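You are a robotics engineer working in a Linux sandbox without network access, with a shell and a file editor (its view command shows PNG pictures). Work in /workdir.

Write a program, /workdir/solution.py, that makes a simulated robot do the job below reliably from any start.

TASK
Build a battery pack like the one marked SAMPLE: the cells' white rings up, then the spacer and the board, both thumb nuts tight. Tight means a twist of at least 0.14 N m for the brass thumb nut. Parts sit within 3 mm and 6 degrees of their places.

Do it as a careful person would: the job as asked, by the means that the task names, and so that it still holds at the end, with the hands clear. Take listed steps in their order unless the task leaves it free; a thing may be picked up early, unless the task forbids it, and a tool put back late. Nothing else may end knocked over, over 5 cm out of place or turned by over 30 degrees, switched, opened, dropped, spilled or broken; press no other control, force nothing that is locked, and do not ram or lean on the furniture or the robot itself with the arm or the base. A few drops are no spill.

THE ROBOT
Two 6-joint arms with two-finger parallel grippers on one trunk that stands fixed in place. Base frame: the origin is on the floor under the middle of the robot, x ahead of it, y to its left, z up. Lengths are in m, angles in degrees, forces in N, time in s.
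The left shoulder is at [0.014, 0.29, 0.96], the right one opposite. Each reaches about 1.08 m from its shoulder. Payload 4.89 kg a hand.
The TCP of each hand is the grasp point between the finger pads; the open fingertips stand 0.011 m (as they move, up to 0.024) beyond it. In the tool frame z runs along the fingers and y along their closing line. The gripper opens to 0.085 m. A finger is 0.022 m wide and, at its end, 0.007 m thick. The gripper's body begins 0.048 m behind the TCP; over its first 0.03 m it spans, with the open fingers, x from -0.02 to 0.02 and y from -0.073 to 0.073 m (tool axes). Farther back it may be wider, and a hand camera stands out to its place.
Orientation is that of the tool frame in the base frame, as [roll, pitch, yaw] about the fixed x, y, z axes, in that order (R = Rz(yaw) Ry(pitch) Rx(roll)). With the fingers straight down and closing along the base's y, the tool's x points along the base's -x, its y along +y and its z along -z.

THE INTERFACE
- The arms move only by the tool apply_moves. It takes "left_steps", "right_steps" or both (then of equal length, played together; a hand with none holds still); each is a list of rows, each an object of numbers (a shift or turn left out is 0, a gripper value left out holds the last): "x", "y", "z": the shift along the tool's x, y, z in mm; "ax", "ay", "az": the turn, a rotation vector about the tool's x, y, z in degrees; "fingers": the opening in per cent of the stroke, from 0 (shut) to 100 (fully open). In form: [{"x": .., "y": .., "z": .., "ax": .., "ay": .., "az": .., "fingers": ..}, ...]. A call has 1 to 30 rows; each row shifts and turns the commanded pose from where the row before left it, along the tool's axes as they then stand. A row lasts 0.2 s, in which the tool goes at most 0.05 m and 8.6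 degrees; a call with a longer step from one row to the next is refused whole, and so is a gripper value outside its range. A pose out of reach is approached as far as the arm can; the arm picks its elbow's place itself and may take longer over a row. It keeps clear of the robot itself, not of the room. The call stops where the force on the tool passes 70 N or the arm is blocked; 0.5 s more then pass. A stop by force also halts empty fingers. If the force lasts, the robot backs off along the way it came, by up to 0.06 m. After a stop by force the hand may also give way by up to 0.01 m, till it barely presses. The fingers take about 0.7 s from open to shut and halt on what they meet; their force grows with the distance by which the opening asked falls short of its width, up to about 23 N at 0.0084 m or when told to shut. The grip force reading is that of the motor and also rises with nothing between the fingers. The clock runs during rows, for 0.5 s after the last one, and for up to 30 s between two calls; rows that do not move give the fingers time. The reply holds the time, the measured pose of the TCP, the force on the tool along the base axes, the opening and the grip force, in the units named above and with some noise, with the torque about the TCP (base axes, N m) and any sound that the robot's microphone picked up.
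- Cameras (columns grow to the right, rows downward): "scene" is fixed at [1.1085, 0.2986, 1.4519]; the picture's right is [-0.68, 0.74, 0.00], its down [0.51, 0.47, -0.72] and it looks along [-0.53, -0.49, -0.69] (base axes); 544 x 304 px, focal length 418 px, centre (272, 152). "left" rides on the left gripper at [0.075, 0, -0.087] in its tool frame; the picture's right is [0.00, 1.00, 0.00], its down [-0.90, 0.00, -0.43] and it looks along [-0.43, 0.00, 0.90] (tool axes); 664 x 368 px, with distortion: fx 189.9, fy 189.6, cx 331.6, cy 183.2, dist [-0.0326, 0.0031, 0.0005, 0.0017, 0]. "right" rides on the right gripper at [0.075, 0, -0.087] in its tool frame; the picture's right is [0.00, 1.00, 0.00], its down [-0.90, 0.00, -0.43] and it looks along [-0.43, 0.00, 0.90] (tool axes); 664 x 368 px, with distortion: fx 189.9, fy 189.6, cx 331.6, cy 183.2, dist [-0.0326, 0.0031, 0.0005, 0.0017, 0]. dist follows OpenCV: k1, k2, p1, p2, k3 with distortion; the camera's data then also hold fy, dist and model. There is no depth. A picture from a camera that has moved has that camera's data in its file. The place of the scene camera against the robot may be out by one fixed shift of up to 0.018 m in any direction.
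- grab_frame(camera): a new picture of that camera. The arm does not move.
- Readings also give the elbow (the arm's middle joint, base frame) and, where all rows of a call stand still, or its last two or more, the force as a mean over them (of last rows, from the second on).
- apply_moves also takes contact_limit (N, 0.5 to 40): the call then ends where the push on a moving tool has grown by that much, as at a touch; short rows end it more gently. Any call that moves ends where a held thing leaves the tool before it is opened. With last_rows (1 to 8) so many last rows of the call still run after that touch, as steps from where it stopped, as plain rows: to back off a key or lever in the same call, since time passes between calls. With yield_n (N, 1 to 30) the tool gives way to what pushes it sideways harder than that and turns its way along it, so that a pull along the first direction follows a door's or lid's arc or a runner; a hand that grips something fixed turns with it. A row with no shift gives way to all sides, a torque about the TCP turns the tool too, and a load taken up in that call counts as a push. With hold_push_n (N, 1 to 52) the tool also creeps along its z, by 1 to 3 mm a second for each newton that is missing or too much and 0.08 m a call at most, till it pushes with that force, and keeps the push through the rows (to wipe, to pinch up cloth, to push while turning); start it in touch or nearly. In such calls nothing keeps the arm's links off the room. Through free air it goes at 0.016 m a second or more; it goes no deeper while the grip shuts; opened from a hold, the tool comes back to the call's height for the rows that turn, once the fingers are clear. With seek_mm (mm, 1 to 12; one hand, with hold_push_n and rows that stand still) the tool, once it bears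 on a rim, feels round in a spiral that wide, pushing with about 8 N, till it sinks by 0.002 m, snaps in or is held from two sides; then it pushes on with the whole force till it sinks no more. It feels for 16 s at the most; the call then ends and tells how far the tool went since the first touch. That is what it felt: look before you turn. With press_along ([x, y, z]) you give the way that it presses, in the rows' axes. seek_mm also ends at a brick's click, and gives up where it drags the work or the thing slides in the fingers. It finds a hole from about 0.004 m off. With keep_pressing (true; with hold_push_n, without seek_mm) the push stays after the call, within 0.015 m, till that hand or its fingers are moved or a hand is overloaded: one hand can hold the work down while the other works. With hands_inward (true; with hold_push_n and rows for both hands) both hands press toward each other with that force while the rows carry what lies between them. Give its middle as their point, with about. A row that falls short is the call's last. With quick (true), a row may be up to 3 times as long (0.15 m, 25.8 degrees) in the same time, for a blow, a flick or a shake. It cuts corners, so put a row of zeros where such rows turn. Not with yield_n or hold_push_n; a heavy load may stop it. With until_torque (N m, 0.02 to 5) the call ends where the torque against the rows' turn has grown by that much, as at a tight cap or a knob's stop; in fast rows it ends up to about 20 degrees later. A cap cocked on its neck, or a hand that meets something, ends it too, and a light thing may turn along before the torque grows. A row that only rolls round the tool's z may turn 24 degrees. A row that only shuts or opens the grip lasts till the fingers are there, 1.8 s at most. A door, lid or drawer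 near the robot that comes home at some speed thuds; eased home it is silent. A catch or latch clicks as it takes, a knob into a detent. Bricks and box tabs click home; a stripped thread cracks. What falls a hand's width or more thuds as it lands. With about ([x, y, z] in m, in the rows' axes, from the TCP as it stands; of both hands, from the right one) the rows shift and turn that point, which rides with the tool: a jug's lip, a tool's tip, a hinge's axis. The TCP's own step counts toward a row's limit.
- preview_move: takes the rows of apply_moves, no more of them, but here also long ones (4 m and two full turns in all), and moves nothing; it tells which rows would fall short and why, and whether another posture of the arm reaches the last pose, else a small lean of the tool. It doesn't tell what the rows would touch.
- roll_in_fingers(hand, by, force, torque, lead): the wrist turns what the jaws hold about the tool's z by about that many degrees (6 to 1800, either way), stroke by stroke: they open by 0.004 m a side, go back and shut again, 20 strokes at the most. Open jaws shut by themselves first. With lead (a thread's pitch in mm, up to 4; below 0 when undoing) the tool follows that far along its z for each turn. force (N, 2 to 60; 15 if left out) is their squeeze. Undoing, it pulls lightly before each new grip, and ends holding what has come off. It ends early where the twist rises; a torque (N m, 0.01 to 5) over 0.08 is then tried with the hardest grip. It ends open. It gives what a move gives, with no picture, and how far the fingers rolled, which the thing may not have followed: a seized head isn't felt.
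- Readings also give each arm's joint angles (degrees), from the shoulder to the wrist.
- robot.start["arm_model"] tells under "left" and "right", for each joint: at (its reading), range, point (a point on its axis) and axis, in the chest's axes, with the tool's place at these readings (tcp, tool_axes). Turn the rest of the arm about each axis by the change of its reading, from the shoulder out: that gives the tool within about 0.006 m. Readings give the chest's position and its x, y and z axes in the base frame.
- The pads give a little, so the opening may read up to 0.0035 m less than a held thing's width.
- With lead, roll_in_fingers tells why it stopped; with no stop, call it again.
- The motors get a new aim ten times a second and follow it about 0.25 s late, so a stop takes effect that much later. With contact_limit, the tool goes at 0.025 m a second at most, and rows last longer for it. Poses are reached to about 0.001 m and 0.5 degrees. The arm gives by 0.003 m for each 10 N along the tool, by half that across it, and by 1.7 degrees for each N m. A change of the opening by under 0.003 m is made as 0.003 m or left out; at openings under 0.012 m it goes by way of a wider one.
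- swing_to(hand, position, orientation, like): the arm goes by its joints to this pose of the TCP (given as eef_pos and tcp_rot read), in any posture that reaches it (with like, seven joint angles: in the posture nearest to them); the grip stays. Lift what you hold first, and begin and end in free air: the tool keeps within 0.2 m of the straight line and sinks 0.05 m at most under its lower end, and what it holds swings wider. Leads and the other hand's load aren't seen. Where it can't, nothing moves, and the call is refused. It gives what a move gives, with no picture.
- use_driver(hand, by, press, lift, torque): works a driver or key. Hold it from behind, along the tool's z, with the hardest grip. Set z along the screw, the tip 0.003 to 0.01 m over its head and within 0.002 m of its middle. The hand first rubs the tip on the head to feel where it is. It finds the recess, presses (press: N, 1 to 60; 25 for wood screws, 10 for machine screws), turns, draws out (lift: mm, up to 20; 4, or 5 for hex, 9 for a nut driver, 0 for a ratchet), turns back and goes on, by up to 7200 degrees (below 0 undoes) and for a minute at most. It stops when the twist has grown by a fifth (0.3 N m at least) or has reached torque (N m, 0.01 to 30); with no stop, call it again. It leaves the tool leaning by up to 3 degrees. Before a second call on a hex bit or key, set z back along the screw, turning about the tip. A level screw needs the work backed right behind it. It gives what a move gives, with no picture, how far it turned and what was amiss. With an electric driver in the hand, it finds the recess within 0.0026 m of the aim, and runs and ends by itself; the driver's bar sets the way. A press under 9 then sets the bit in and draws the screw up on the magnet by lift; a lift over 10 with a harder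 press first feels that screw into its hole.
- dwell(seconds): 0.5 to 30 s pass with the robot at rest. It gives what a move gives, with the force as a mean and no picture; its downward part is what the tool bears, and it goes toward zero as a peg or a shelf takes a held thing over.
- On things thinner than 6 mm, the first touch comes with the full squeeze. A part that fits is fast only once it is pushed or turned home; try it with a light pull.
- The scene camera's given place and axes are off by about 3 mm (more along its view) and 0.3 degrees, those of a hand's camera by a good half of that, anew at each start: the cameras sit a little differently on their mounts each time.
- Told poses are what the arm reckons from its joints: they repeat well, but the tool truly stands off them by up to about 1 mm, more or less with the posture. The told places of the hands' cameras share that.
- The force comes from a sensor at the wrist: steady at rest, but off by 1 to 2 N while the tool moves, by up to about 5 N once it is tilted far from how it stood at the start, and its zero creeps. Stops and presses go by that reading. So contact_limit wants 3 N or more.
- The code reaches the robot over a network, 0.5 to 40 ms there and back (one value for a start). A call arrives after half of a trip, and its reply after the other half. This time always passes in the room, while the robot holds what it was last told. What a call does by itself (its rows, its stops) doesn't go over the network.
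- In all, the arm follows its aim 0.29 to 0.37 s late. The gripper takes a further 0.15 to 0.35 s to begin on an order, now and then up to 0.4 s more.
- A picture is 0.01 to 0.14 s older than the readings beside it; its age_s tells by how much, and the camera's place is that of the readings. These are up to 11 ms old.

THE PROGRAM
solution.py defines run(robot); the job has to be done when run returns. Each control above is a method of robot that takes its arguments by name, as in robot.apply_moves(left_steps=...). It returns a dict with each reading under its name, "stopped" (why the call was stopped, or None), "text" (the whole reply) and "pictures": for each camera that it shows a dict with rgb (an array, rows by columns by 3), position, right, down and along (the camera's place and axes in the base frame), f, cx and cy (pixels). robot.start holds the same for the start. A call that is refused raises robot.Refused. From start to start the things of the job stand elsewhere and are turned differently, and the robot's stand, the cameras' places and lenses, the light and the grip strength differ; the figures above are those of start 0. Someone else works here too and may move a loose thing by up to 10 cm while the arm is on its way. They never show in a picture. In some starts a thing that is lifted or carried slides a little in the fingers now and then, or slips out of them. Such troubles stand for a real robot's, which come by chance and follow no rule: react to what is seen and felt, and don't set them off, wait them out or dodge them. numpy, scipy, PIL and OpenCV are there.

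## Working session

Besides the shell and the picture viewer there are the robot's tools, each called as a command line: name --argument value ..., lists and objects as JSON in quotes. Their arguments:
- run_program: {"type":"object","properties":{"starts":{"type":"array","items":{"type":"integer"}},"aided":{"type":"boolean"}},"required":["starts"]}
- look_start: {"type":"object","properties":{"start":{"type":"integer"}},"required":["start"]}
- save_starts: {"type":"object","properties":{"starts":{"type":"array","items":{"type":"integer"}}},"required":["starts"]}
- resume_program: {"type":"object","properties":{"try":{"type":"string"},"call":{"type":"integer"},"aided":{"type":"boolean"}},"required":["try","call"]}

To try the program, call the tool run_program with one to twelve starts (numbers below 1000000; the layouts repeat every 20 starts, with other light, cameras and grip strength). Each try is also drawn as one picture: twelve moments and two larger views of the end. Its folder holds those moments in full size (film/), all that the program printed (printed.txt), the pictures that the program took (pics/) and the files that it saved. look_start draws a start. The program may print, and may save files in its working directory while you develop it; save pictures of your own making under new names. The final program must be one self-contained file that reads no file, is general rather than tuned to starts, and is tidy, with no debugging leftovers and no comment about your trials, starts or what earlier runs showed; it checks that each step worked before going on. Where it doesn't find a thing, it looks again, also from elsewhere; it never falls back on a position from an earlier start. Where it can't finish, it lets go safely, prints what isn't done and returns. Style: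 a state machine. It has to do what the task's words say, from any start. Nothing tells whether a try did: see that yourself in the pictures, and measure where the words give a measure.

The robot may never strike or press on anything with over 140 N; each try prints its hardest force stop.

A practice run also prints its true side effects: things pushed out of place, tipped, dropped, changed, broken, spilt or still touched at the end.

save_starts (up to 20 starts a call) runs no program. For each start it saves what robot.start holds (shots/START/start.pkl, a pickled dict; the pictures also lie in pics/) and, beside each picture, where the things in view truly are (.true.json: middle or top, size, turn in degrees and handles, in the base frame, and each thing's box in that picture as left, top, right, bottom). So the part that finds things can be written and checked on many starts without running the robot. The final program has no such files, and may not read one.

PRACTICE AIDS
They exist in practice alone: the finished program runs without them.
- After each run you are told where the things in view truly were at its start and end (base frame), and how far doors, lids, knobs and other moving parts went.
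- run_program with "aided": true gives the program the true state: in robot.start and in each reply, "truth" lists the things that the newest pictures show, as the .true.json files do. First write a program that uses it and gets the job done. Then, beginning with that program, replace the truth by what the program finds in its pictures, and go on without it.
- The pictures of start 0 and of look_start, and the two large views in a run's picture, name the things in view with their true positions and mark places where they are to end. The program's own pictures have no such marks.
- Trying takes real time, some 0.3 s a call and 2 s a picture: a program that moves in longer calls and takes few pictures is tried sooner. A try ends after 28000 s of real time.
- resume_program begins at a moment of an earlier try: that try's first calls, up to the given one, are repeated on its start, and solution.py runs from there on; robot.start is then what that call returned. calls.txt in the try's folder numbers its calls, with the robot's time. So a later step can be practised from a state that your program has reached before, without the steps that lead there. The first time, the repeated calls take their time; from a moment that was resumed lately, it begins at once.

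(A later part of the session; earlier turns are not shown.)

run_program --starts '[3000,3002,3003,3004,3006,3009,3010,3012,3014,3016,3017,3018]' --aided false

```text
start 3000: the program ran to its end; ended at 1407 s after 701 calls; force stops 0; side effects: none; picture: runs/037_start3000/film.png
truly, at the start (base frame, m): pack base middle [0.861, -0.157, 0.788], turned -21.0 degrees; pack cell middle [0.709, 0.138, 0.761], turned 88.0 degrees; pack cell middle [0.707, 0.088, 0.761], turned 88.0 degrees; pack cell middle [0.706, 0.038, 0.761], turned 88.0 degrees; pack cell middle [0.704, -0.012, 0.761], turned 88.0 degrees; cell spacer middle [0.652, -0.358, 0.769], turned 73.0 degrees; protection board middle [0.728, -0.314, 0.762], turned -92.0 degrees; brass thumb nut middle [0.701, -0.063, 0.754], turned 43.0 degrees; brass thumb nut middle [0.654, -0.168, 0.754], turned -63.0 degrees; sample battery pack middle [0.817, 0.073, 0.79], turned -92.0 degrees; pack work board middle [0.735, -0.125, 0.749], turned -92.0 degrees
truly, at the end (base frame, m): pack base middle [0.751, -0.121, 0.79], turned -107.0 degrees; pack cell middle [0.741, -0.156, 0.786], turned -99.0 degrees; pack cell middle [0.748, -0.133, 0.786], turned -115.0 degrees; pack cell middle [0.755, -0.11, 0.786], turned -116.0 degrees; pack cell middle [0.762, -0.087, 0.786], turned -99.0 degrees; cell spacer middle [0.751, -0.121, 0.807], turned 73.0 degrees; protection board middle [0.752, -0.122, 0.823], turned -107.0 degrees; brass thumb nut middle [0.769, -0.062, 0.826], turned -73.0 degrees; brass thumb nut middle [0.733, -0.181, 0.826], turned 131.0 degrees; sample battery pack middle [0.817, 0.073, 0.79], turned -92.0 degrees; blue work t-shirt middle [1.001, -0.626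, 0.784], its own corners (two of the hem, then the upper outer ends) [[0.993, -0.533, 0.743], [1.02, -0.637, 0.742], [0.872, -0.546, 0.752], [1.06, -0.557, 0.741]], the middle of its top edge [0.969, -0.736, 0.745], 12% lying open
Setback in fetch_part: the right hand has missed the nut
The pack is built; its nuts bear 0.24 and 0.24 N m.

start 3002: the program ran to its end; ended at 1311 s after 642 calls; force stops 0; side effects: none; picture: runs/037_start3002/film.png
truly, at the start (base frame, m): pack base middle [0.783, -0.09, 0.79], turned 79.0 degrees; pack cell middle [0.668, 0.184, 0.761], turned 93.0 degrees; pack cell middle [0.671, 0.134, 0.761], turned 93.0 degrees; pack cell middle [0.673, 0.084, 0.761], turned 93.0 degrees; pack cell middle [0.675, 0.034, 0.761], turned 93.0 degrees; cell spacer middle [0.66, -0.268, 0.769], turned -87.0 degrees; protection board middle [0.725, -0.265, 0.762], turned -87.0 degrees; brass thumb nut middle [0.606, -0.008, 0.754], turned 124.0 degrees; brass thumb nut middle [0.616, -0.334, 0.754], turned 129.0 degrees; sample battery pack middle [0.781, 0.128, 0.79], turned -87.0 degrees; pack work board middle [0.716, -0.076, 0.749], turned -87.0 degrees; blue work t-shirt middle [0.951, -0.577, 0.784], its own corners (two of the hem, then the upper outer ends) [[0.942, -0.483, 0.743], [0.97, -0.588, 0.742], [0.821, -0.496, 0.752], [1.01, -0.508, 0.741]], the middle of its top edge [0.918, -0.687, 0.745], 12% lying open
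truly, at the end (base frame, m): pack base middle [0.746, -0.085, 0.79], turned 91.0 degrees; pack cell middle [0.747, -0.121, 0.786], turned -80.0 degrees; pack cell middle [0.746, -0.097, 0.786], turned -97.0 degrees; pack cell middle [0.746, -0.073, 0.786], turned -97.0 degrees; pack cell middle [0.745, -0.049, 0.786], turned -82.0 degrees; cell spacer middle [0.746, -0.085, 0.807], turned -88.0 degrees; protection board middle [0.746, -0.085, 0.823], turned -88.0 degrees; brass thumb nut middle [0.744, -0.023, 0.827], turned 144.0 degrees; brass thumb nut middle [0.747, -0.147, 0.826], turned 8.0 degrees; sample battery pack middle [0.781, 0.128, 0.79], turned -87.0 degrees; blue work t-shirt middle [0.951, -0.577, 0.784], its own corners (two of the hem, then the upper outer ends) [[0.942, -0.483, 0.743], [0.97, -0.588, 0.742], [0.821, -0.496, 0.752], [1.01, -0.508, 0.741]], the middle of its top edge [0.918, -0.687, 0.745], 12% lying open
Setback in fetch_part: the left hand has missed the nut
The pack is built; its nuts bear 0.20 and 0.32 N m.

start 3003: the program ran to its end; ended at 1466 s after 738 calls; force stops 0; side effects: none; picture: runs/037_start3003/film.png
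truly, at the start (base frame, m): pack base middle [0.879, -0.016, 0.788], turned 123.0 degrees; pack cell middle [0.718, 0.243, 0.761], turned 90.0 degrees; pack cell middle [0.718, 0.193, 0.761], turned 90.0 degrees; pack cell middle [0.718, 0.143, 0.761], turned 90.0 degrees; pack cell middle [0.718, 0.093, 0.761], turned 90.0 degrees; cell spacer middle [0.681, -0.238, 0.768], turned 75.0 degrees; protection board middle [0.753, -0.208, 0.762], turned -90.0 degrees; brass thumb nut middle [0.68, 0.317, 0.746], turned 34.0 degrees; brass thumb nut middle [0.617, 0.118, 0.746], turned 109.0 degrees; sample battery pack middle [0.828, 0.182, 0.79], turned -90.0 degrees; pack work board middle [0.753, -0.018, 0.749], turned -90.0 degrees
truly, at the end (base frame, m): pack base middle [0.78, -0.028, 0.79], turned 89.0 degrees; pack cell middle [0.78, -0.064, 0.786], turned -81.0 degrees; pack cell middle [0.78, -0.041, 0.786], turned -100.0 degrees; pack cell middle [0.78, -0.017, 0.786], turned -98.0 degrees; pack cell middle [0.781, 0.007, 0.786], turned -84.0 degrees; cell spacer middle [0.781, -0.029, 0.807], turned 89.0 degrees; protection board middle [0.781, -0.029, 0.823], turned -91.0 degrees; brass thumb nut middle [0.781, 0.034, 0.826], turned -117.0 degrees; brass thumb nut middle [0.78, -0.09, 0.826], turned -26.0 degrees; sample battery pack middle [0.828, 0.182, 0.79], turned -90.0 degrees; blue work t-shirt middle [1.001, -0.527, 0.784], its own corners (two of the hem, then the upper outer ends) [[0.992, -0.433, 0.743], [1.02, -0.538, 0.742], [0.871, -0.446, 0.752], [1.06, -0.458, 0.741]], the middle of its top edge [0.968, -0.637, 0.745], 12% lying open
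Setback in put_back: the spacer has left the right hand
Setback in put_back: the spacer has left the right hand
Setback in fetch_part: no hand can get at the spacer
Setback in fetch_part: no hand can get at the spacer
Setback in fetch_part: no hand can get at the spacer
Setback in fetch_part: the spacer has left the right hand
The pack is built; its nuts bear 0.33 and 0.23 N m.

start 3004: the program ran to its end; ended at 1276 s after 570 calls; force stops 0; side effects: none; picture: runs/037_start3004/film.png
truly, at the start (base frame, m): pack base middle [0.782, -0.002, 0.788], turned 102.0 degrees; pack cell middle [0.618, 0.293, 0.761], turned 90.0 degrees; pack cell middle [0.618, 0.243, 0.761], turned 90.0 degrees; pack cell middle [0.618, 0.193, 0.761], turned 90.0 degrees; pack cell middle [0.618, 0.143, 0.761], turned 90.0 degrees; cell spacer middle [0.617, -0.009, 0.759], turned 33.0 degrees; protection board middle [0.653, -0.158, 0.762], turned -90.0 degrees; brass thumb nut middle [0.732, 0.122, 0.754], turned 153.0 degrees; brass thumb nut middle [0.511, 0.008, 0.746], turned 128.0 degrees; sample battery pack middle [0.728, 0.232, 0.79], turned -90.0 degrees; pack work board middle [0.653, 0.032, 0.749], turned -90.0 degrees
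truly, at the end (base frame, m): pack base middle [0.739, 0.022, 0.79], turned 88.0 degrees; pack cell middle [0.738, -0.013, 0.786], turned -85.0 degrees; pack cell middle [0.739, 0.011, 0.786], turned -102.0 degrees; pack cell middle [0.74, 0.034, 0.786], turned -100.0 degrees; pack cell middle [0.741, 0.059, 0.786], turned -85.0 degrees; cell spacer middle [0.739, 0.022, 0.807], turned 88.0 degrees; protection board middle [0.739, 0.023, 0.823], turned -92.0 degrees; brass thumb nut middle [0.742, 0.084, 0.826], turned -143.0 degrees; brass thumb nut middle [0.737, -0.04, 0.826], turned -92.0 degrees; sample battery pack middle [0.728, 0.232, 0.79], turned -90.0 degrees; blue work t-shirt middle [0.901, -0.477, 0.784], its own corners (two of the hem, then the upper outer ends) [[0.892, -0.383, 0.743], [0.92, -0.488, 0.742], [0.771, -0.396, 0.752], [0.96, -0.408, 0.741]], the middle of its top edge [0.868, -0.587, 0.745], 12% lying open
The pack is built; its nuts bear 0.25 and 0.24 N m.

start 3006: the program ran to its end; ended at 1527 s after 726 calls; force stops 0; side effects: none; picture: runs/037_start3006/film.png
truly, at the start (base frame, m): pack base middle [0.726, -0.077, 0.787], turned 167.0 degrees; pack cell middle [0.548, 0.18, 0.761], turned 89.0 degrees; pack cell middle [0.548, 0.13, 0.761], turned 90.0 degrees; pack cell middle [0.548, 0.08, 0.761], turned 90.0 degrees; pack cell middle [0.547, 0.03, 0.761], turned 89.0 degrees; cell spacer middle [0.692, -0.251, 0.759], turned 54.0 degrees; protection board middle [0.579, -0.271, 0.762], turned -91.0 degrees; brass thumb nut middle [0.526, 0.285, 0.746], turned 58.0 degrees; brass thumb nut middle [0.495, -0.136, 0.754], turned -12.0 degrees; sample battery pack middle [0.658, 0.118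, 0.79], turned -91.0 degrees; pack work board middle [0.581, -0.081, 0.749], turned -91.0 degrees
truly, at the end (base frame, m): pack base middle [0.609, -0.092, 0.79], turned 88.0 degrees; pack cell middle [0.607, -0.128, 0.786], turned -83.0 degrees; pack cell middle [0.608, -0.104, 0.786], turned -99.0 degrees; pack cell middle [0.609, -0.08, 0.786], turned -100.0 degrees; pack cell middle [0.61, -0.056, 0.786], turned -80.0 degrees; cell spacer middle [0.609, -0.092, 0.807], turned 88.0 degrees; protection board middle [0.608, -0.092, 0.823], turned -92.0 degrees; brass thumb nut middle [0.611, -0.03, 0.826], turned -11.0 degrees; brass thumb nut middle [0.606, -0.154, 0.826], turned -164.0 degrees; sample battery pack middle [0.658, 0.118, 0.79], turned -91.0 degrees; blue work t-shirt middle [0.851, -0.576, 0.784], its own corners (two of the hem, then the upper outer ends) [[0.843, -0.483, 0.743], [0.87, -0.587, 0.742], [0.722, -0.496, 0.752], [0.91, -0.507, 0.741]], the middle of its top edge [0.819, -0.686, 0.745], 12% lying open
Setback in fetch_part: the left hand has missed the nut
The pack is built; its nuts bear 0.21 and 0.24 N m.

start 3009: the program ran to its end; ended at 1296 s after 611 calls; force stops 0; side effects: none; picture: runs/037_start3009/film.png
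truly, at the start (base frame, m): pack base middle [0.716, -0.064, 0.79], turned -110.0 degrees; pack cell middle [0.675, 0.191, 0.761], turned 88.0 degrees; pack cell middle [0.674, 0.141, 0.761], turned 88.0 degrees; pack cell middle [0.673, 0.091, 0.761], turned 88.0 degrees; pack cell middle [0.671, 0.041, 0.761], turned 88.0 degrees; cell spacer middle [0.632, -0.259, 0.769], turned -92.0 degrees; protection board middle [0.697, -0.261, 0.762], turned -92.0 degrees; brass thumb nut middle [0.576, 0.06, 0.75], turned -94.0 degrees; brass thumb nut middle [0.588, -0.321, 0.754], turned 121.0 degrees; sample battery pack middle [0.784, 0.126, 0.79], turned -92.0 degrees; pack work board middle [0.703, -0.071, 0.749], turned -92.0 degrees
truly, at the end (base frame, m): pack base middle [0.719, -0.065, 0.79], turned -112.0 degrees; pack cell middle [0.706, -0.099, 0.786], turned -103.0 degrees; pack cell middle [0.715, -0.076, 0.786], turned -120.0 degrees; pack cell middle [0.724, -0.054, 0.786], turned -120.0 degrees; pack cell middle [0.733, -0.032, 0.786], turned -104.0 degrees; cell spacer middle [0.719, -0.066, 0.807], turned -112.0 degrees; protection board middle [0.72, -0.065, 0.823], turned -111.0 degrees; brass thumb nut middle [0.742, -0.008, 0.826], turned -30.0 degrees; brass thumb nut middle [0.697, -0.123, 0.826], turned -95.0 degrees; sample battery pack middle [0.784, 0.126, 0.79], turned -92.0 degrees; blue work t-shirt middle [0.951, -0.576, 0.784], its own corners (two of the hem, then the upper outer ends) [[0.943, -0.483, 0.743], [0.97, -0.587, 0.742], [0.822, -0.496, 0.752], [1.01, -0.507, 0.741]], the middle of its top edge [0.919, -0.686, 0.745], 12% lying open
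The pack is built; its nuts bear 0.25 and 0.25 N m.

start 3010: the program ran to its end; ended at 1451 s after 725 calls; force stops 0; side effects: none; picture: runs/037_start3010/film.png
truly, at the start (base frame, m): pack base middle [0.732, 0.068, 0.789], turned -5.0 degrees; pack cell middle [0.618, 0.344, 0.761], turned 90.0 degrees; pack cell middle [0.618, 0.294, 0.761], turned 90.0 degrees; pack cell middle [0.618, 0.244, 0.761], turned 90.0 degrees; pack cell middle [0.618, 0.194, 0.761], turned 90.0 degrees; cell spacer middle [0.756, -0.109, 0.759], turned -23.0 degrees; protection board middle [0.653, -0.108, 0.762], turned -90.0 degrees; brass thumb nut middle [0.567, 0.149, 0.754], turned -72.0 degrees; brass thumb nut middle [0.524, -0.058, 0.748], turned 92.0 degrees; sample battery pack middle [0.728, 0.282, 0.79], turned -90.0 degrees; pack work board middle [0.653, 0.082, 0.749], turned -90.0 degrees
truly, at the end (base frame, m): pack base middle [0.681, 0.071, 0.79], turned -92.0 degrees; pack cell middle [0.68, 0.035, 0.786], turned -83.0 degrees; pack cell middle [0.681, 0.059, 0.786], turned -102.0 degrees; pack cell middle [0.681, 0.083, 0.786], turned -100.0 degrees; pack cell middle [0.682, 0.107, 0.786], turned -83.0 degrees; cell spacer middle [0.681, 0.071, 0.807], turned -92.0 degrees; protection board middle [0.681, 0.071, 0.823], turned -92.0 degrees; brass thumb nut middle [0.683, 0.133, 0.826], turned 179.0 degrees; brass thumb nut middle [0.679, 0.009, 0.826], turned -33.0 degrees; sample battery pack middle [0.728, 0.282, 0.79], turned -90.0 degrees; blue work t-shirt middle [0.901, -0.426, 0.784], its own corners (two of the hem, then the upper outer ends) [[0.893, -0.333, 0.743], [0.92, -0.437, 0.742], [0.771, -0.346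, 0.752], [0.96, -0.357, 0.741]], the middle of its top edge [0.869, -0.536, 0.745], 12% lying open; pack work board middle [0.653, 0.082, 0.749], turned -90.0 degrees
Setback in seat_part: the spacer has left the right hand
The pack is built; its nuts bear 0.21 and 0.19 N m.

start 3012: the program ran to its end; ended at 1414 s after 691 calls; force stops 0; side effects: none; picture: runs/037_start3012/film.png
truly, at the start (base frame, m): pack base middle [0.499, -0.052, 0.79], turned 84.0 degrees; pack cell middle [0.568, 0.243, 0.761], turned 90.0 degrees; pack cell middle [0.568, 0.193, 0.761], turned 90.0 degrees; pack cell middle [0.568, 0.143, 0.761], turned 90.0 degrees; pack cell middle [0.568, 0.093, 0.761], turned 90.0 degrees; cell spacer middle [0.544, -0.278, 0.766], turned 101.0 degrees; protection board middle [0.603, -0.208, 0.762], turned -90.0 degrees; brass thumb nut middle [0.738, 0.003, 0.746], turned -64.0 degrees; brass thumb nut middle [0.455, -0.28, 0.746], turned -2.0 degrees; sample battery pack middle [0.678, 0.182, 0.79], turned -90.0 degrees; pack work board middle [0.603, -0.018, 0.749], turned -90.0 degrees
truly, at the end (base frame, m): pack base middle [0.628, -0.031, 0.79], turned 87.0 degrees; pack cell middle [0.626, -0.067, 0.786], turned -84.0 degrees; pack cell middle [0.627, -0.043, 0.786], turned -110.0 degrees; pack cell middle [0.628, -0.019, 0.786], turned -103.0 degrees; pack cell middle [0.63, 0.005, 0.786], turned -86.0 degrees; cell spacer middle [0.628, -0.031, 0.807], turned 87.0 degrees; protection board middle [0.628, -0.031, 0.823], turned -93.0 degrees; brass thumb nut middle [0.632, 0.031, 0.826], turned 176.0 degrees; brass thumb nut middle [0.624, -0.093, 0.826], turned 160.0 degrees; sample battery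 pack middle [0.678, 0.182, 0.79], turned -90.0 degrees; blue work t-shirt middle [0.851, -0.527, 0.784], its own corners (two of the hem, then the upper outer ends) [[0.842, -0.433, 0.743], [0.87, -0.538, 0.742], [0.721, -0.446, 0.752], [0.91, -0.458, 0.741]], the middle of its top edge [0.818, -0.637, 0.745], 12% lying open
The pack is built; its nuts bear 0.29 and 0.25 N m.

start 3014: the program ran to its end; ended at 1188 s after 545 calls; force stops 0; side effects: none; picture: runs/037_start3014/film.png
truly, at the start (base frame, m): pack base middle [0.748, -0.018, 0.79], turned -90.0 degrees; pack cell middle [0.668, 0.243, 0.761], turned 90.0 degrees; pack cell middle [0.668, 0.193, 0.761], turned 90.0 degrees; pack cell middle [0.668, 0.143, 0.761], turned 90.0 degrees; pack cell middle [0.668, 0.093, 0.761], turned 90.0 degrees; cell spacer middle [0.628, -0.272, 0.767], turned -97.0 degrees; protection board middle [0.703, -0.208, 0.762], turned -90.0 degrees; brass thumb nut middle [0.651, 0.044, 0.754], turned -109.0 degrees; brass thumb nut middle [0.554, -0.034, 0.746], turned 135.0 degrees; sample battery pack middle [0.778, 0.182, 0.79], turned -90.0 degrees; pack work board middle [0.703, -0.018, 0.749], turned -90.0 degrees
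truly, at the end (base frame, m): pack base middle [0.756, -0.017, 0.79], turned -88.0 degrees; pack cell middle [0.756, -0.053, 0.786], turned -78.0 degrees; pack cell middle [0.756, -0.029, 0.786], turned -97.0 degrees; pack cell middle [0.755, -0.005, 0.786], turned -96.0 degrees; pack cell middle [0.754, 0.019, 0.786], turned -82.0 degrees; cell spacer middle [0.755, -0.017, 0.807], turned -89.0 degrees; protection board middle [0.756, -0.017, 0.823], turned -88.0 degrees; brass thumb nut middle [0.754, 0.045, 0.826], turned 85.0 degrees; brass thumb nut middle [0.757, -0.079, 0.826], turned 24.0 degrees; sample battery pack middle [0.778, 0.182, 0.79], turned -90.0 degrees; blue work t-shirt middle [0.951, -0.527, 0.784], its own corners (two of the hem, then the upper outer ends) [[0.942, -0.433, 0.743], [0.97, -0.538, 0.742], [0.821, -0.446, 0.752], [1.01, -0.458, 0.741]], the middle of its top edge [0.918, -0.637, 0.745], 12% lying open; pack work board middle [0.703, -0.018, 0.749], turned -90.0 degrees
The pack is built; its nuts bear 0.25 and 0.23 N m.

start 3016: the program ran to its end; ended at 1237 s after 626 calls; force stops 0; side effects: none; picture: runs/037_start3016/film.png
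truly, at the start (base frame, m): pack base middle [0.682, -0.033, 0.789], turned -12.0 degrees; pack cell middle [0.568, 0.243, 0.761], turned 90.0 degrees; pack cell middle [0.568, 0.193, 0.761], turned 90.0 degrees; pack cell middle [0.568, 0.143, 0.761], turned 90.0 degrees; pack cell middle [0.568, 0.093, 0.761], turned 90.0 degrees; cell spacer middle [0.712, -0.172, 0.759], turned 159.0 degrees; protection board middle [0.603, -0.208, 0.762], turned -90.0 degrees; brass thumb nut middle [0.498, -0.006, 0.754], turned 178.0 degrees; brass thumb nut middle [0.466, -0.165, 0.746], turned 8.0 degrees; sample battery pack middle [0.678, 0.182, 0.79], turned -90.0 degrees; blue work t-shirt middle [0.851, -0.526, 0.784], its own corners (two of the hem, then the upper outer ends) [[0.843, -0.433, 0.743], [0.87, -0.537, 0.742], [0.722, -0.446, 0.752], [0.91, -0.457, 0.741]], the middle of its top edge [0.819, -0.636, 0.745], 12% lying open; pack work board middle [0.603, -0.018, 0.749], turned -90.0 degrees
truly, at the end (base frame, m): pack base middle [0.629, -0.027, 0.79], turned -90.0 degrees; pack cell middle [0.629, -0.063, 0.786], turned -84.0 degrees; pack cell middle [0.629, -0.039, 0.786], turned -99.0 degrees; pack cell middle [0.629, -0.015, 0.786], turned -101.0 degrees; pack cell middle [0.629, 0.01, 0.786], turned -82.0 degrees; cell spacer middle [0.629, -0.027, 0.807], turned 90.0 degrees; protection board middle [0.629, -0.027, 0.823], turned -90.0 degrees; brass thumb nut middle [0.629, 0.035, 0.826], turned 180.0 degrees; brass thumb nut middle [0.628, -0.089, 0.826], turned -92.0 degrees; sample battery pack middle [0.678, 0.182, 0.79], turned -90.0 degrees; blue work t-shirt middle [0.851, -0.526, 0.784], its own corners (two of the hem, then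 the upper outer ends) [[0.843, -0.433, 0.743], [0.87, -0.537, 0.742], [0.722, -0.446, 0.752], [0.91, -0.457, 0.741]], the middle of its top edge [0.819, -0.636, 0.745], 12% lying open
Setback in choose_site: the base has left the right hand
The pack is built; its nuts bear 0.22 and 0.25 N m.

start 3017: the program ran to its end; ended at 1346 s after 635 calls; force stops 0; side effects: none; picture: runs/037_start3017/film.png
truly, at the start (base frame, m): pack base middle [0.834, -0.134, 0.789], turned -13.0 degrees; pack cell middle [0.713, 0.132, 0.761], turned 90.0 degrees; pack cell middle [0.714, 0.082, 0.761], turned 91.0 degrees; pack cell middle [0.714, 0.032, 0.761], turned 91.0 degrees; pack cell middle [0.714, -0.018, 0.761], turned 90.0 degrees; cell spacer middle [0.856, -0.248, 0.759], turned 14.0 degrees; protection board middle [0.752, -0.319, 0.762], turned -90.0 degrees; brass thumb nut middle [0.642, 0.031, 0.754], turned 124.0 degrees; brass thumb nut middle [0.651, -0.221, 0.754], turned 171.0 degrees; sample battery pack middle [0.824, 0.072, 0.79], turned -90.0 degrees
truly, at the end (base frame, m): pack base middle [0.751, -0.126, 0.79], turned 73.0 degrees; pack cell middle [0.74, -0.16, 0.786], turned -96.0 degrees; pack cell middle [0.747, -0.137, 0.786], turned -116.0 degrees; pack cell middle [0.754, -0.114, 0.786], turned -118.0 degrees; pack cell middle [0.761, -0.091, 0.786], turned -100.0 degrees; cell spacer middle [0.75, -0.126, 0.807], turned 73.0 degrees; protection board middle [0.751, -0.126, 0.823], turned -107.0 degrees; brass thumb nut middle [0.769, -0.066, 0.826], turned 17.0 degrees; brass thumb nut middle [0.732, -0.185, 0.826], turned 31.0 degrees; sample battery pack middle [0.824, 0.072, 0.79], turned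 -90.0 degrees; blue work t-shirt middle [1.001, -0.626, 0.784], its own corners (two of the hem, then the upper outer ends) [[0.993, -0.533, 0.743], [1.02, -0.637, 0.742], [0.872, -0.546, 0.752], [1.06, -0.557, 0.741]], the middle of its top edge [0.969, -0.736, 0.745], 12% lying open
The pack is built; its nuts bear 0.28 and 0.30 N m.

start 3018: the program ran to its end; ended at 1264 s after 594 calls; force stops 0; side effects: none; picture: runs/037_start3018/film.png
truly, at the start (base frame, m): pack base middle [0.426, -0.033, 0.787], turned -94.0 degrees; pack cell middle [0.518, 0.243, 0.761], turned 90.0 degrees; pack cell middle [0.518, 0.193, 0.761], turned 90.0 degrees; pack cell middle [0.518, 0.143, 0.761], turned 90.0 degrees; pack cell middle [0.518, 0.093, 0.761], turned 90.0 degrees; cell spacer middle [0.488, -0.208, 0.769], turned -90.0 degrees; protection board middle [0.553, -0.208, 0.762], turned -90.0 degrees; brass thumb nut middle [0.435, 0.161, 0.754], turned -89.0 degrees; brass thumb nut middle [0.417, -0.211, 0.746], turned 6.0 degrees; sample battery pack middle [0.628, 0.182, 0.79], turned -90.0 degrees; pack work board middle [0.553, -0.018, 0.749], turned -90.0 degrees; blue work t-shirt middle [0.801, -0.527, 0.784], its own corners (two of the hem, then the upper outer ends) [[0.792, -0.433, 0.743], [0.82, -0.538, 0.742], [0.671, -0.446, 0.752], [0.86, -0.458, 0.741]], the middle of its top edge [0.768, -0.637, 0.745], 12% lying open
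truly, at the end (base frame, m): pack base middle [0.583, -0.027, 0.79], turned -90.0 degrees; pack cell middle [0.582, -0.064, 0.786], turned -82.0 degrees; pack cell middle [0.583, -0.04, 0.786], turned -99.0 degrees; pack cell middle [0.583, -0.016, 0.786], turned -104.0 degrees; pack cell middle [0.582, 0.008, 0.786], turned -84.0 degrees; cell spacer middle [0.583, -0.028, 0.807], turned -90.0 degrees; protection board middle [0.583, -0.028, 0.823], turned -90.0 degrees; brass thumb nut middle [0.583, 0.035, 0.826], turned 120.0 degrees; brass thumb nut middle [0.583, -0.089, 0.826], turned -108.0 degrees; sample battery pack middle [0.628, 0.182, 0.79], turned -90.0 degrees; blue work t-shirt middle [0.801, -0.527, 0.784], its own corners (two of the hem, then the upper outer ends) [[0.792, -0.433, 0.743], [0.82, -0.538, 0.742], [0.671, -0.446, 0.752], [0.86, -0.458, 0.741]], the middle of its top edge [0.768, -0.637, 0.745], 12% lying open
The pack is built; its nuts bear 0.25 and 0.24 N m.
```

```bash
cd /workdir && cmp solution.py final_037.py && echo same && cat dev/ringm.py dev/endm.py && python3 dev/ringm.py 037 && python3 dev/endm.py 037 && ls runs | tail -14
```

```text
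same
import sys,glob,cv2,json,numpy as np
ims=[]
for d in sorted(glob.glob(f'/workdir/runs/{sys.argv[1]}_start*')):
    fs=sorted(glob.glob(d+'/pics/*_right.png')); J=lambda f:json.load(open(f[:-3]+'json'))
    last=J(fs[-1]); best=(-1e9,None)
    for f in fs:
        j=J(f)
        if np.linalg.norm(np.subtract(j['position'],last['position']))<.03 and np.dot(j['along'],last['along'])>.995:
            c=cv2.imread(f)[125:235,232:432].astype(int); b,g,r=c[...,0],c[...,1],c[...,2]
            s=((b>1.6*r+15)&(b>g)).sum()-5*((g>1.4*r)&(g>1.2*b)&(g>40)).sum()
            if s>best[0]: best=(s,f)
    im=cv2.resize(cv2.imread(best[1])[125:235,232:432],None,fx=2.2,fy=2.2,interpolation=cv2.INTER_CUBIC)
    cv2.putText(im,d[-4:],(4,18),0,.6,(0,0,255),2); ims.append(im)
while len(ims)%3: ims.append(ims[0]*0)
cv2.imwrite('/workdir/v/ring.png',np.vstack([np.hstack(ims[i:i+3]) for i in range(0,len(ims),3)]))
import sys,glob,cv2,numpy as np
ims=[]
for d in sorted(glob.glob(f'/workdir/runs/{sys.argv[1]}_start*')):
    f=sorted(glob.glob(d+'/pics/*_right.png'))[-1]
    im=cv2.imread(f)[125:235,232:432]
    im=cv2.resize(im,None,fx=2.2,fy=2.2,interpolation=cv2.INTER_CUBIC)
    cv2.putText(im,d[-4:],(4,18),0,.6,(0,0,255),2); ims.append(im)
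while len(ims)%3: ims.append(ims[0]*0)
cv2.imwrite('/workdir/v/end.png',np.vstack([np.hstack(ims[i:i+3]) for i in range(0,len(ims),3)]))
035_start2018
036_start2018
037_start3000
037_start3002
037_start3003
037_start3004
037_start3006
037_start3009
037_start3010
037_start3012
037_start3014
037_start3016
037_start3017
037_start3018
```

View /workdir/v/ring.png

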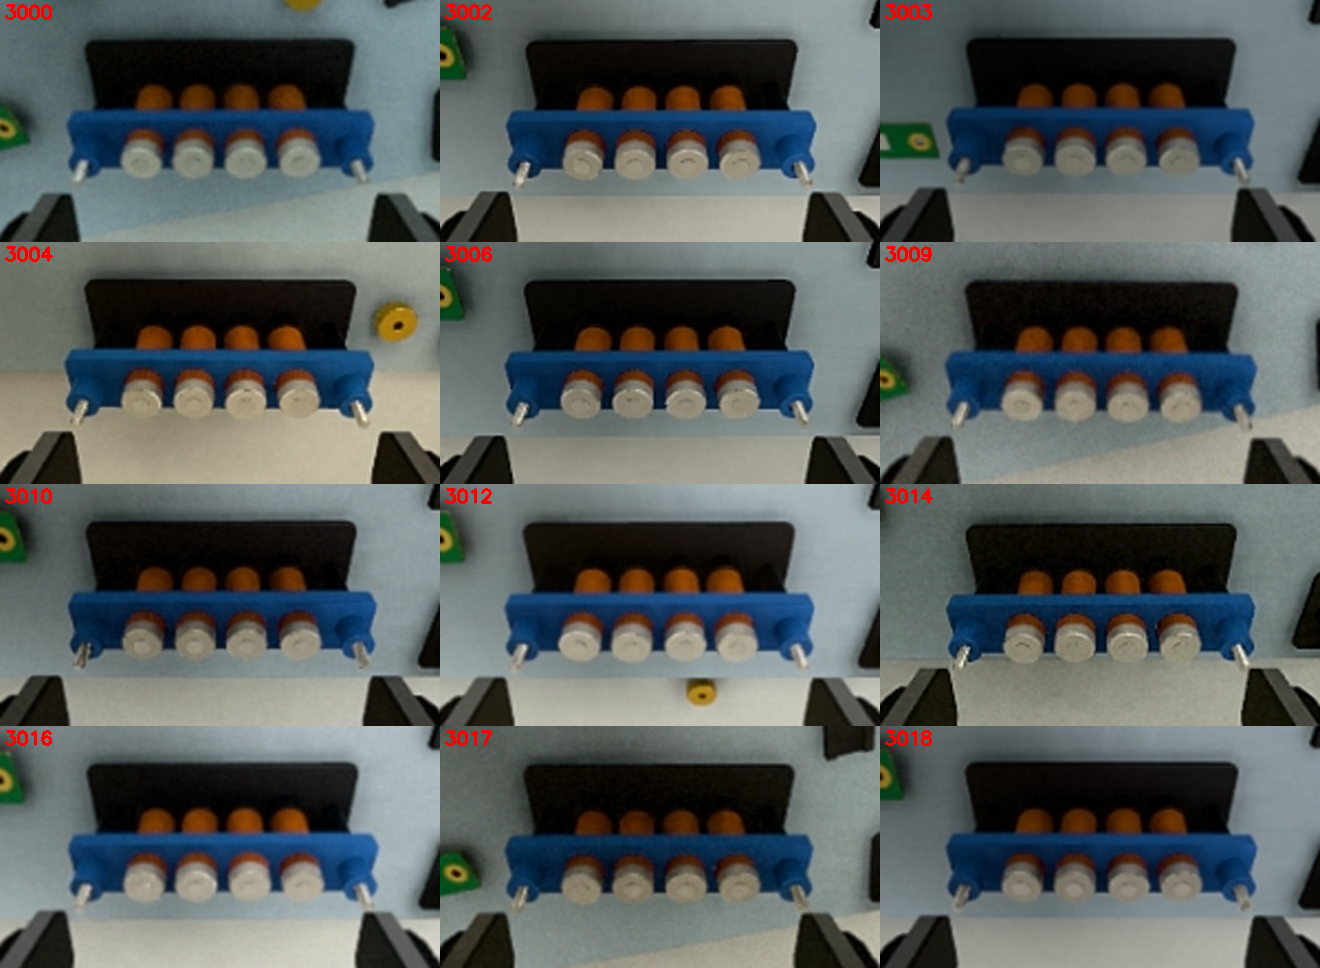

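View /workdir/v/end.png

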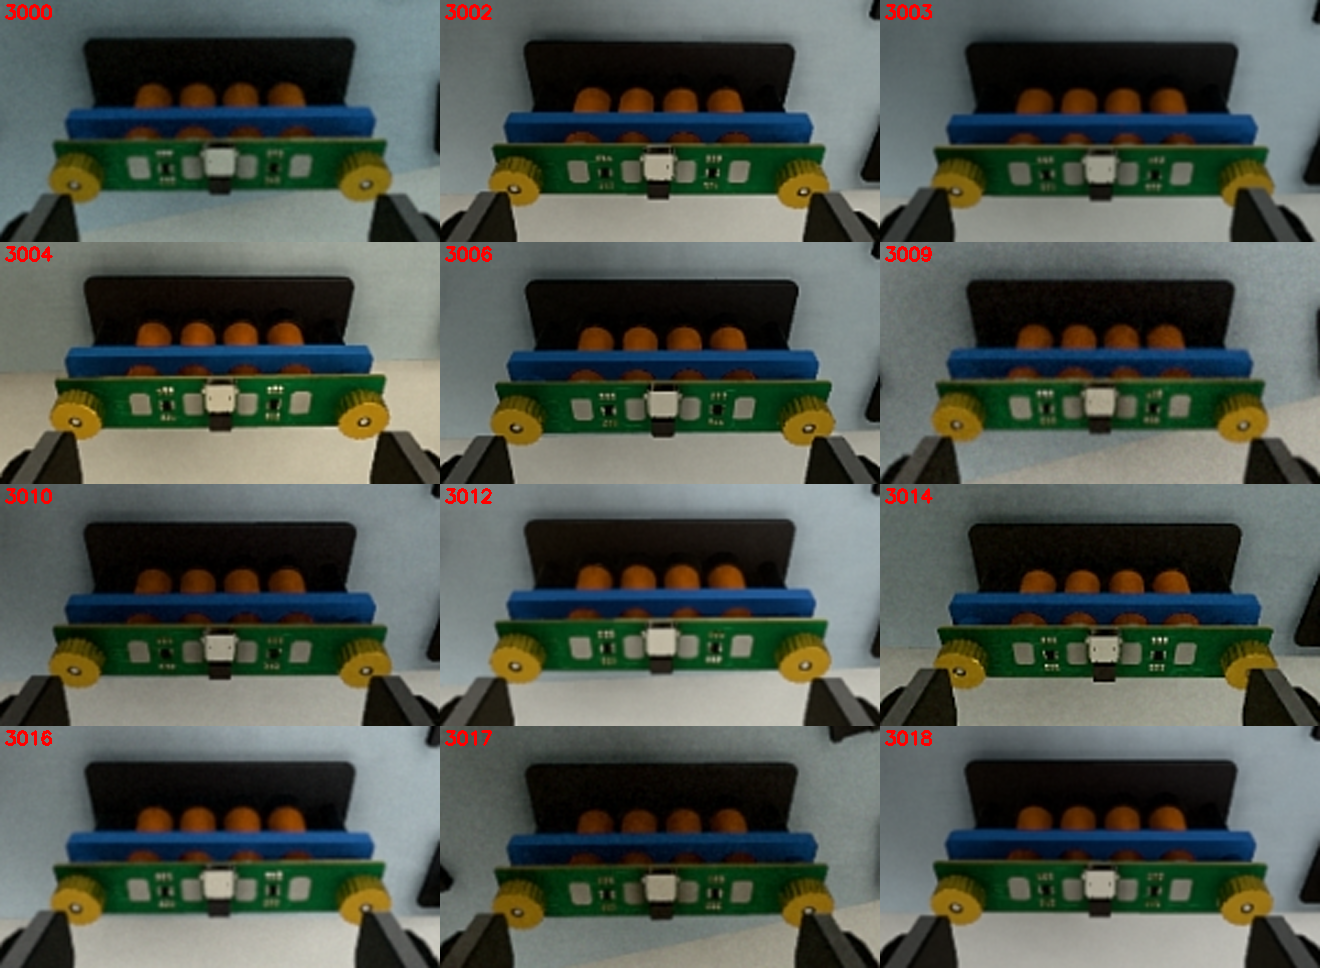

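View /workdir/runs/037_start3003/film.png

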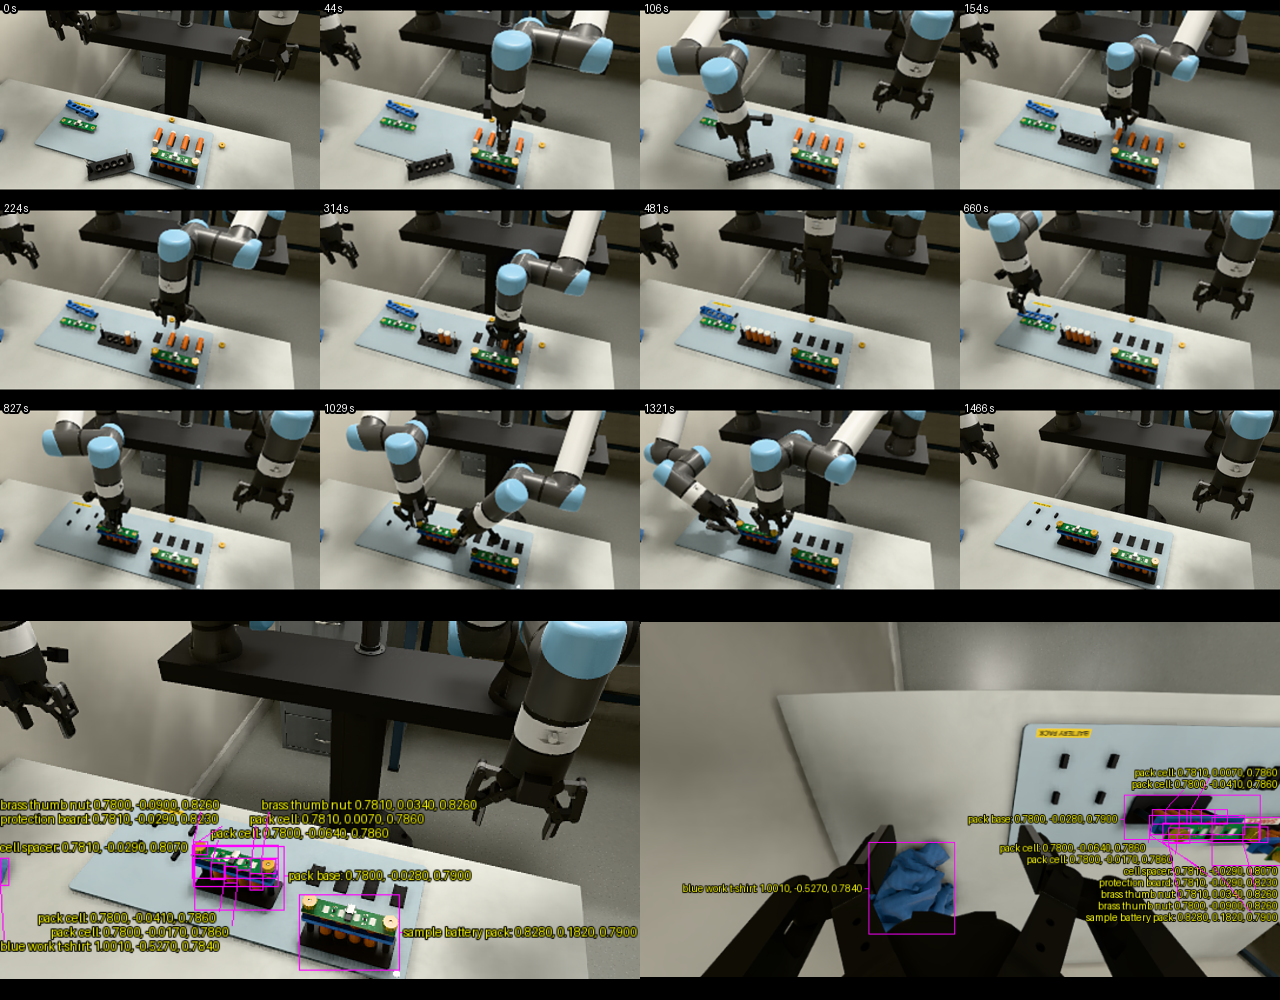

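```bash
cd /workdir && ls runs/037_start3003 && ls runs/037_start3003/pics | grep png | wc -l && cat dev/pm.py && awk '{print}' runs/037_start3003/calls.txt | cut -c1-170 | sed -n 215,420p
```

```text
calls.txt
film
film.png
pics
printed.txt
solution.py
126
import sys,glob,cv2,numpy as np
run,cols,out=sys.argv[1],int(sys.argv[2]),sys.argv[3]; ims=[]
for n in sys.argv[4:]:
    f=glob.glob(f'/workdir/runs/{run}/pics/{n}_*.png')[0]
    im=cv2.resize(cv2.imread(f)[20:330,132:532],None,fx=1.1,fy=1.1,interpolation=cv2.INTER_CUBIC)
    cv2.putText(im,f.split('/')[-1],(4,18),0,.6,(0,0,255),2); ims.append(im)
while len(ims)%cols: ims.append(ims[0]*0)
cv2.imwrite('/workdir/v/'+out,np.vstack([np.hstack(ims[i:i+cols]) for i in range(0,len(ims),cols)]))
215 344.1 s apply_moves
216 344.1 s grab_frame
217 345.9 s apply_moves
218 350.1 s apply_moves
219 351.1 s apply_moves
220 351.1 s grab_frame
221 352.4 s apply_moves
222 354.6 s apply_moves
223 358.2 s apply_moves
224 359.8 s apply_moves
225 361.0 s apply_moves
226 364.7 s apply_moves
227 365.7 s apply_moves
228 365.7 s grab_frame
229 368.9 s apply_moves
230 370.6 s apply_moves
231 371.6 s apply_moves
232 371.6 s grab_frame
233 372.9 s apply_moves
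234 373.9 s apply_moves
235 373.9 s grab_frame
236 376.1 s apply_moves
237 380.1 s apply_moves
238 381.0 s apply_moves
239 381.8 s apply_moves
240 382.6 s apply_moves
241 383.4 s apply_moves
242 384.2 s apply_moves
243 385.0 s apply_moves
244 388.2 s apply_moves
245 389.6 s apply_moves
246 391.0 s apply_moves
247 392.1 s apply_moves
248 392.1 s grab_frame
249 396.4 s apply_moves
250 397.4 s apply_moves
251 397.4 s grab_frame
252 401.7 s apply_moves
253 402.7 s apply_moves
254 402.7 s grab_frame
255 404.2 s apply_moves
256 406.4 s apply_moves
257 407.8 s apply_moves
258 409.0 s apply_moves
259 410.2 s apply_moves
260 414.5 s apply_moves
261 416.6 s apply_moves
262 417.6 s apply_moves
263 417.6 s grab_frame
264 419.4 s apply_moves
265 423.6 s apply_moves
266 424.6 s apply_moves
267 424.6 s grab_frame
268 426.2 s apply_moves
269 427.0 s apply_moves
270 427.8 s apply_moves
271 428.6 s apply_moves
272 429.4 s apply_moves
273 430.2 s apply_moves
274 432.4 s apply_moves
275 436.0 s apply_moves
276 437.7 s apply_moves
277 438.9 s apply_moves
278 442.5 s apply_moves
279 443.5 s apply_moves
280 443.6 s grab_frame
281 447.0 s apply_moves
282 448.0 s apply_moves
283 448.1 s grab_frame
284 449.3 s apply_moves
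285 450.3 s apply_moves
286 450.3 s grab_frame
287 452.3 s apply_moves
288 456.3 s apply_moves
289 457.1 s apply_moves
290 457.9 s apply_moves
291 458.8 s apply_moves
292 459.6 s apply_moves
293 460.4 s apply_moves
294 461.2 s apply_moves
295 464.4 s apply_moves
296 466.4 s apply_moves
297 467.8 s apply_moves
298 468.8 s apply_moves
299 468.9 s grab_frame
300 471.1 s apply_moves
301 471.9 s apply_moves
302 473.1 s apply_moves
303 474.4 s apply_moves
304 477.4 s apply_moves
305 479.6 s apply_moves
306 480.7 s apply_moves
307 480.7 s grab_frame
308 482.9 s apply_moves
309 485.2 s apply_moves
310 486.2 s apply_moves
311 486.2 s grab_frame
312 501.2 s apply_moves
313 502.3 s apply_moves
314 502.3 s grab_frame
315 503.5 s apply_moves
316 504.5 s apply_moves
317 504.5 s grab_frame
318 507.4 s apply_moves
319 511.4 s apply_moves
320 512.2 s apply_moves
321 513.0 s apply_moves
322 513.8 s apply_moves
323 514.6 s apply_moves
324 515.4 s apply_moves
325 516.2 s apply_moves
326 519.6 s apply_moves
327 520.8 s apply_moves
328 522.2 s apply_moves
329 523.2 s apply_moves
330 523.2 s grab_frame
331 525.4 s apply_moves
332 526.3 s apply_moves
333 527.5 s apply_moves
334 528.7 s apply_moves
335 531.9 s apply_moves
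336 534.2 s apply_moves
337 535.2 s apply_moves
338 535.2 s grab_frame
339 537.5 s apply_moves
340 539.7 s apply_moves
341 540.7 s apply_moves
342 540.7 s grab_frame
343 556.2 s apply_moves
344 557.2 s apply_moves
345 557.3 s grab_frame
346 558.5 s apply_moves
347 559.5 s apply_moves
348 559.5 s grab_frame
349 562.3 s apply_moves
350 563.1 s apply_moves
351 565.0 s apply_moves
352 567.2 s apply_moves
353 568.2 s apply_moves
354 568.2 s grab_frame
355 570.5 s apply_moves
356 572.8 s apply_moves
357 573.8 s apply_moves
358 573.8 s grab_frame
359 587.6 s apply_moves
360 588.7 s apply_moves
361 588.7 s grab_frame
362 589.9 s apply_moves
363 590.9 s apply_moves
364 590.9 s grab_frame
365 593.6 s apply_moves
366 594.4 s apply_moves
367 596.3 s apply_moves
368 598.5 s apply_moves
369 599.5 s apply_moves
370 599.5 s grab_frame
371 601.8 s apply_moves
372 604.0 s apply_moves
373 605.0 s apply_moves
374 605.0 s grab_frame
375 617.3 s apply_moves
376 618.3 s apply_moves
377 618.3 s grab_frame
378 619.6 s apply_moves
379 620.6 s apply_moves
380 620.6 s grab_frame
381 623.3 s apply_moves
382 624.1 s apply_moves
383 626.0 s apply_moves
384 628.2 s apply_moves
385 629.2 s apply_moves
386 629.2 s grab_frame
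387 631.5 s apply_moves
388 633.8 s apply_moves
389 634.8 s apply_moves
390 634.8 s grab_frame
391 649.6 s apply_moves
392 650.6 s apply_moves
393 650.6 s grab_frame
394 651.8 s apply_moves
395 652.9 s apply_moves
396 652.9 s grab_frame
397 657.6 s apply_moves
398 658.6 s apply_moves
399 658.6 s grab_frame
400 659.9 s apply_moves
401 660.9 s apply_moves
402 660.9 s grab_frame
403 663.2 s apply_moves
404 667.2 s apply_moves
405 668.0 s apply_moves
406 668.9 s apply_moves
407 669.7 s apply_moves
408 670.5 s apply_moves
409 671.3 s apply_moves
410 672.1 s apply_moves
411 675.3 s apply_moves
412 677.1 s apply_moves
413 678.5 s apply_moves
414 679.5 s apply_moves
415 679.5 s grab_frame
416 681.8 s apply_moves
417 682.8 s apply_moves
418 682.8 s grab_frame
419 685.7 s apply_moves
420 686.9 s apply_moves
```

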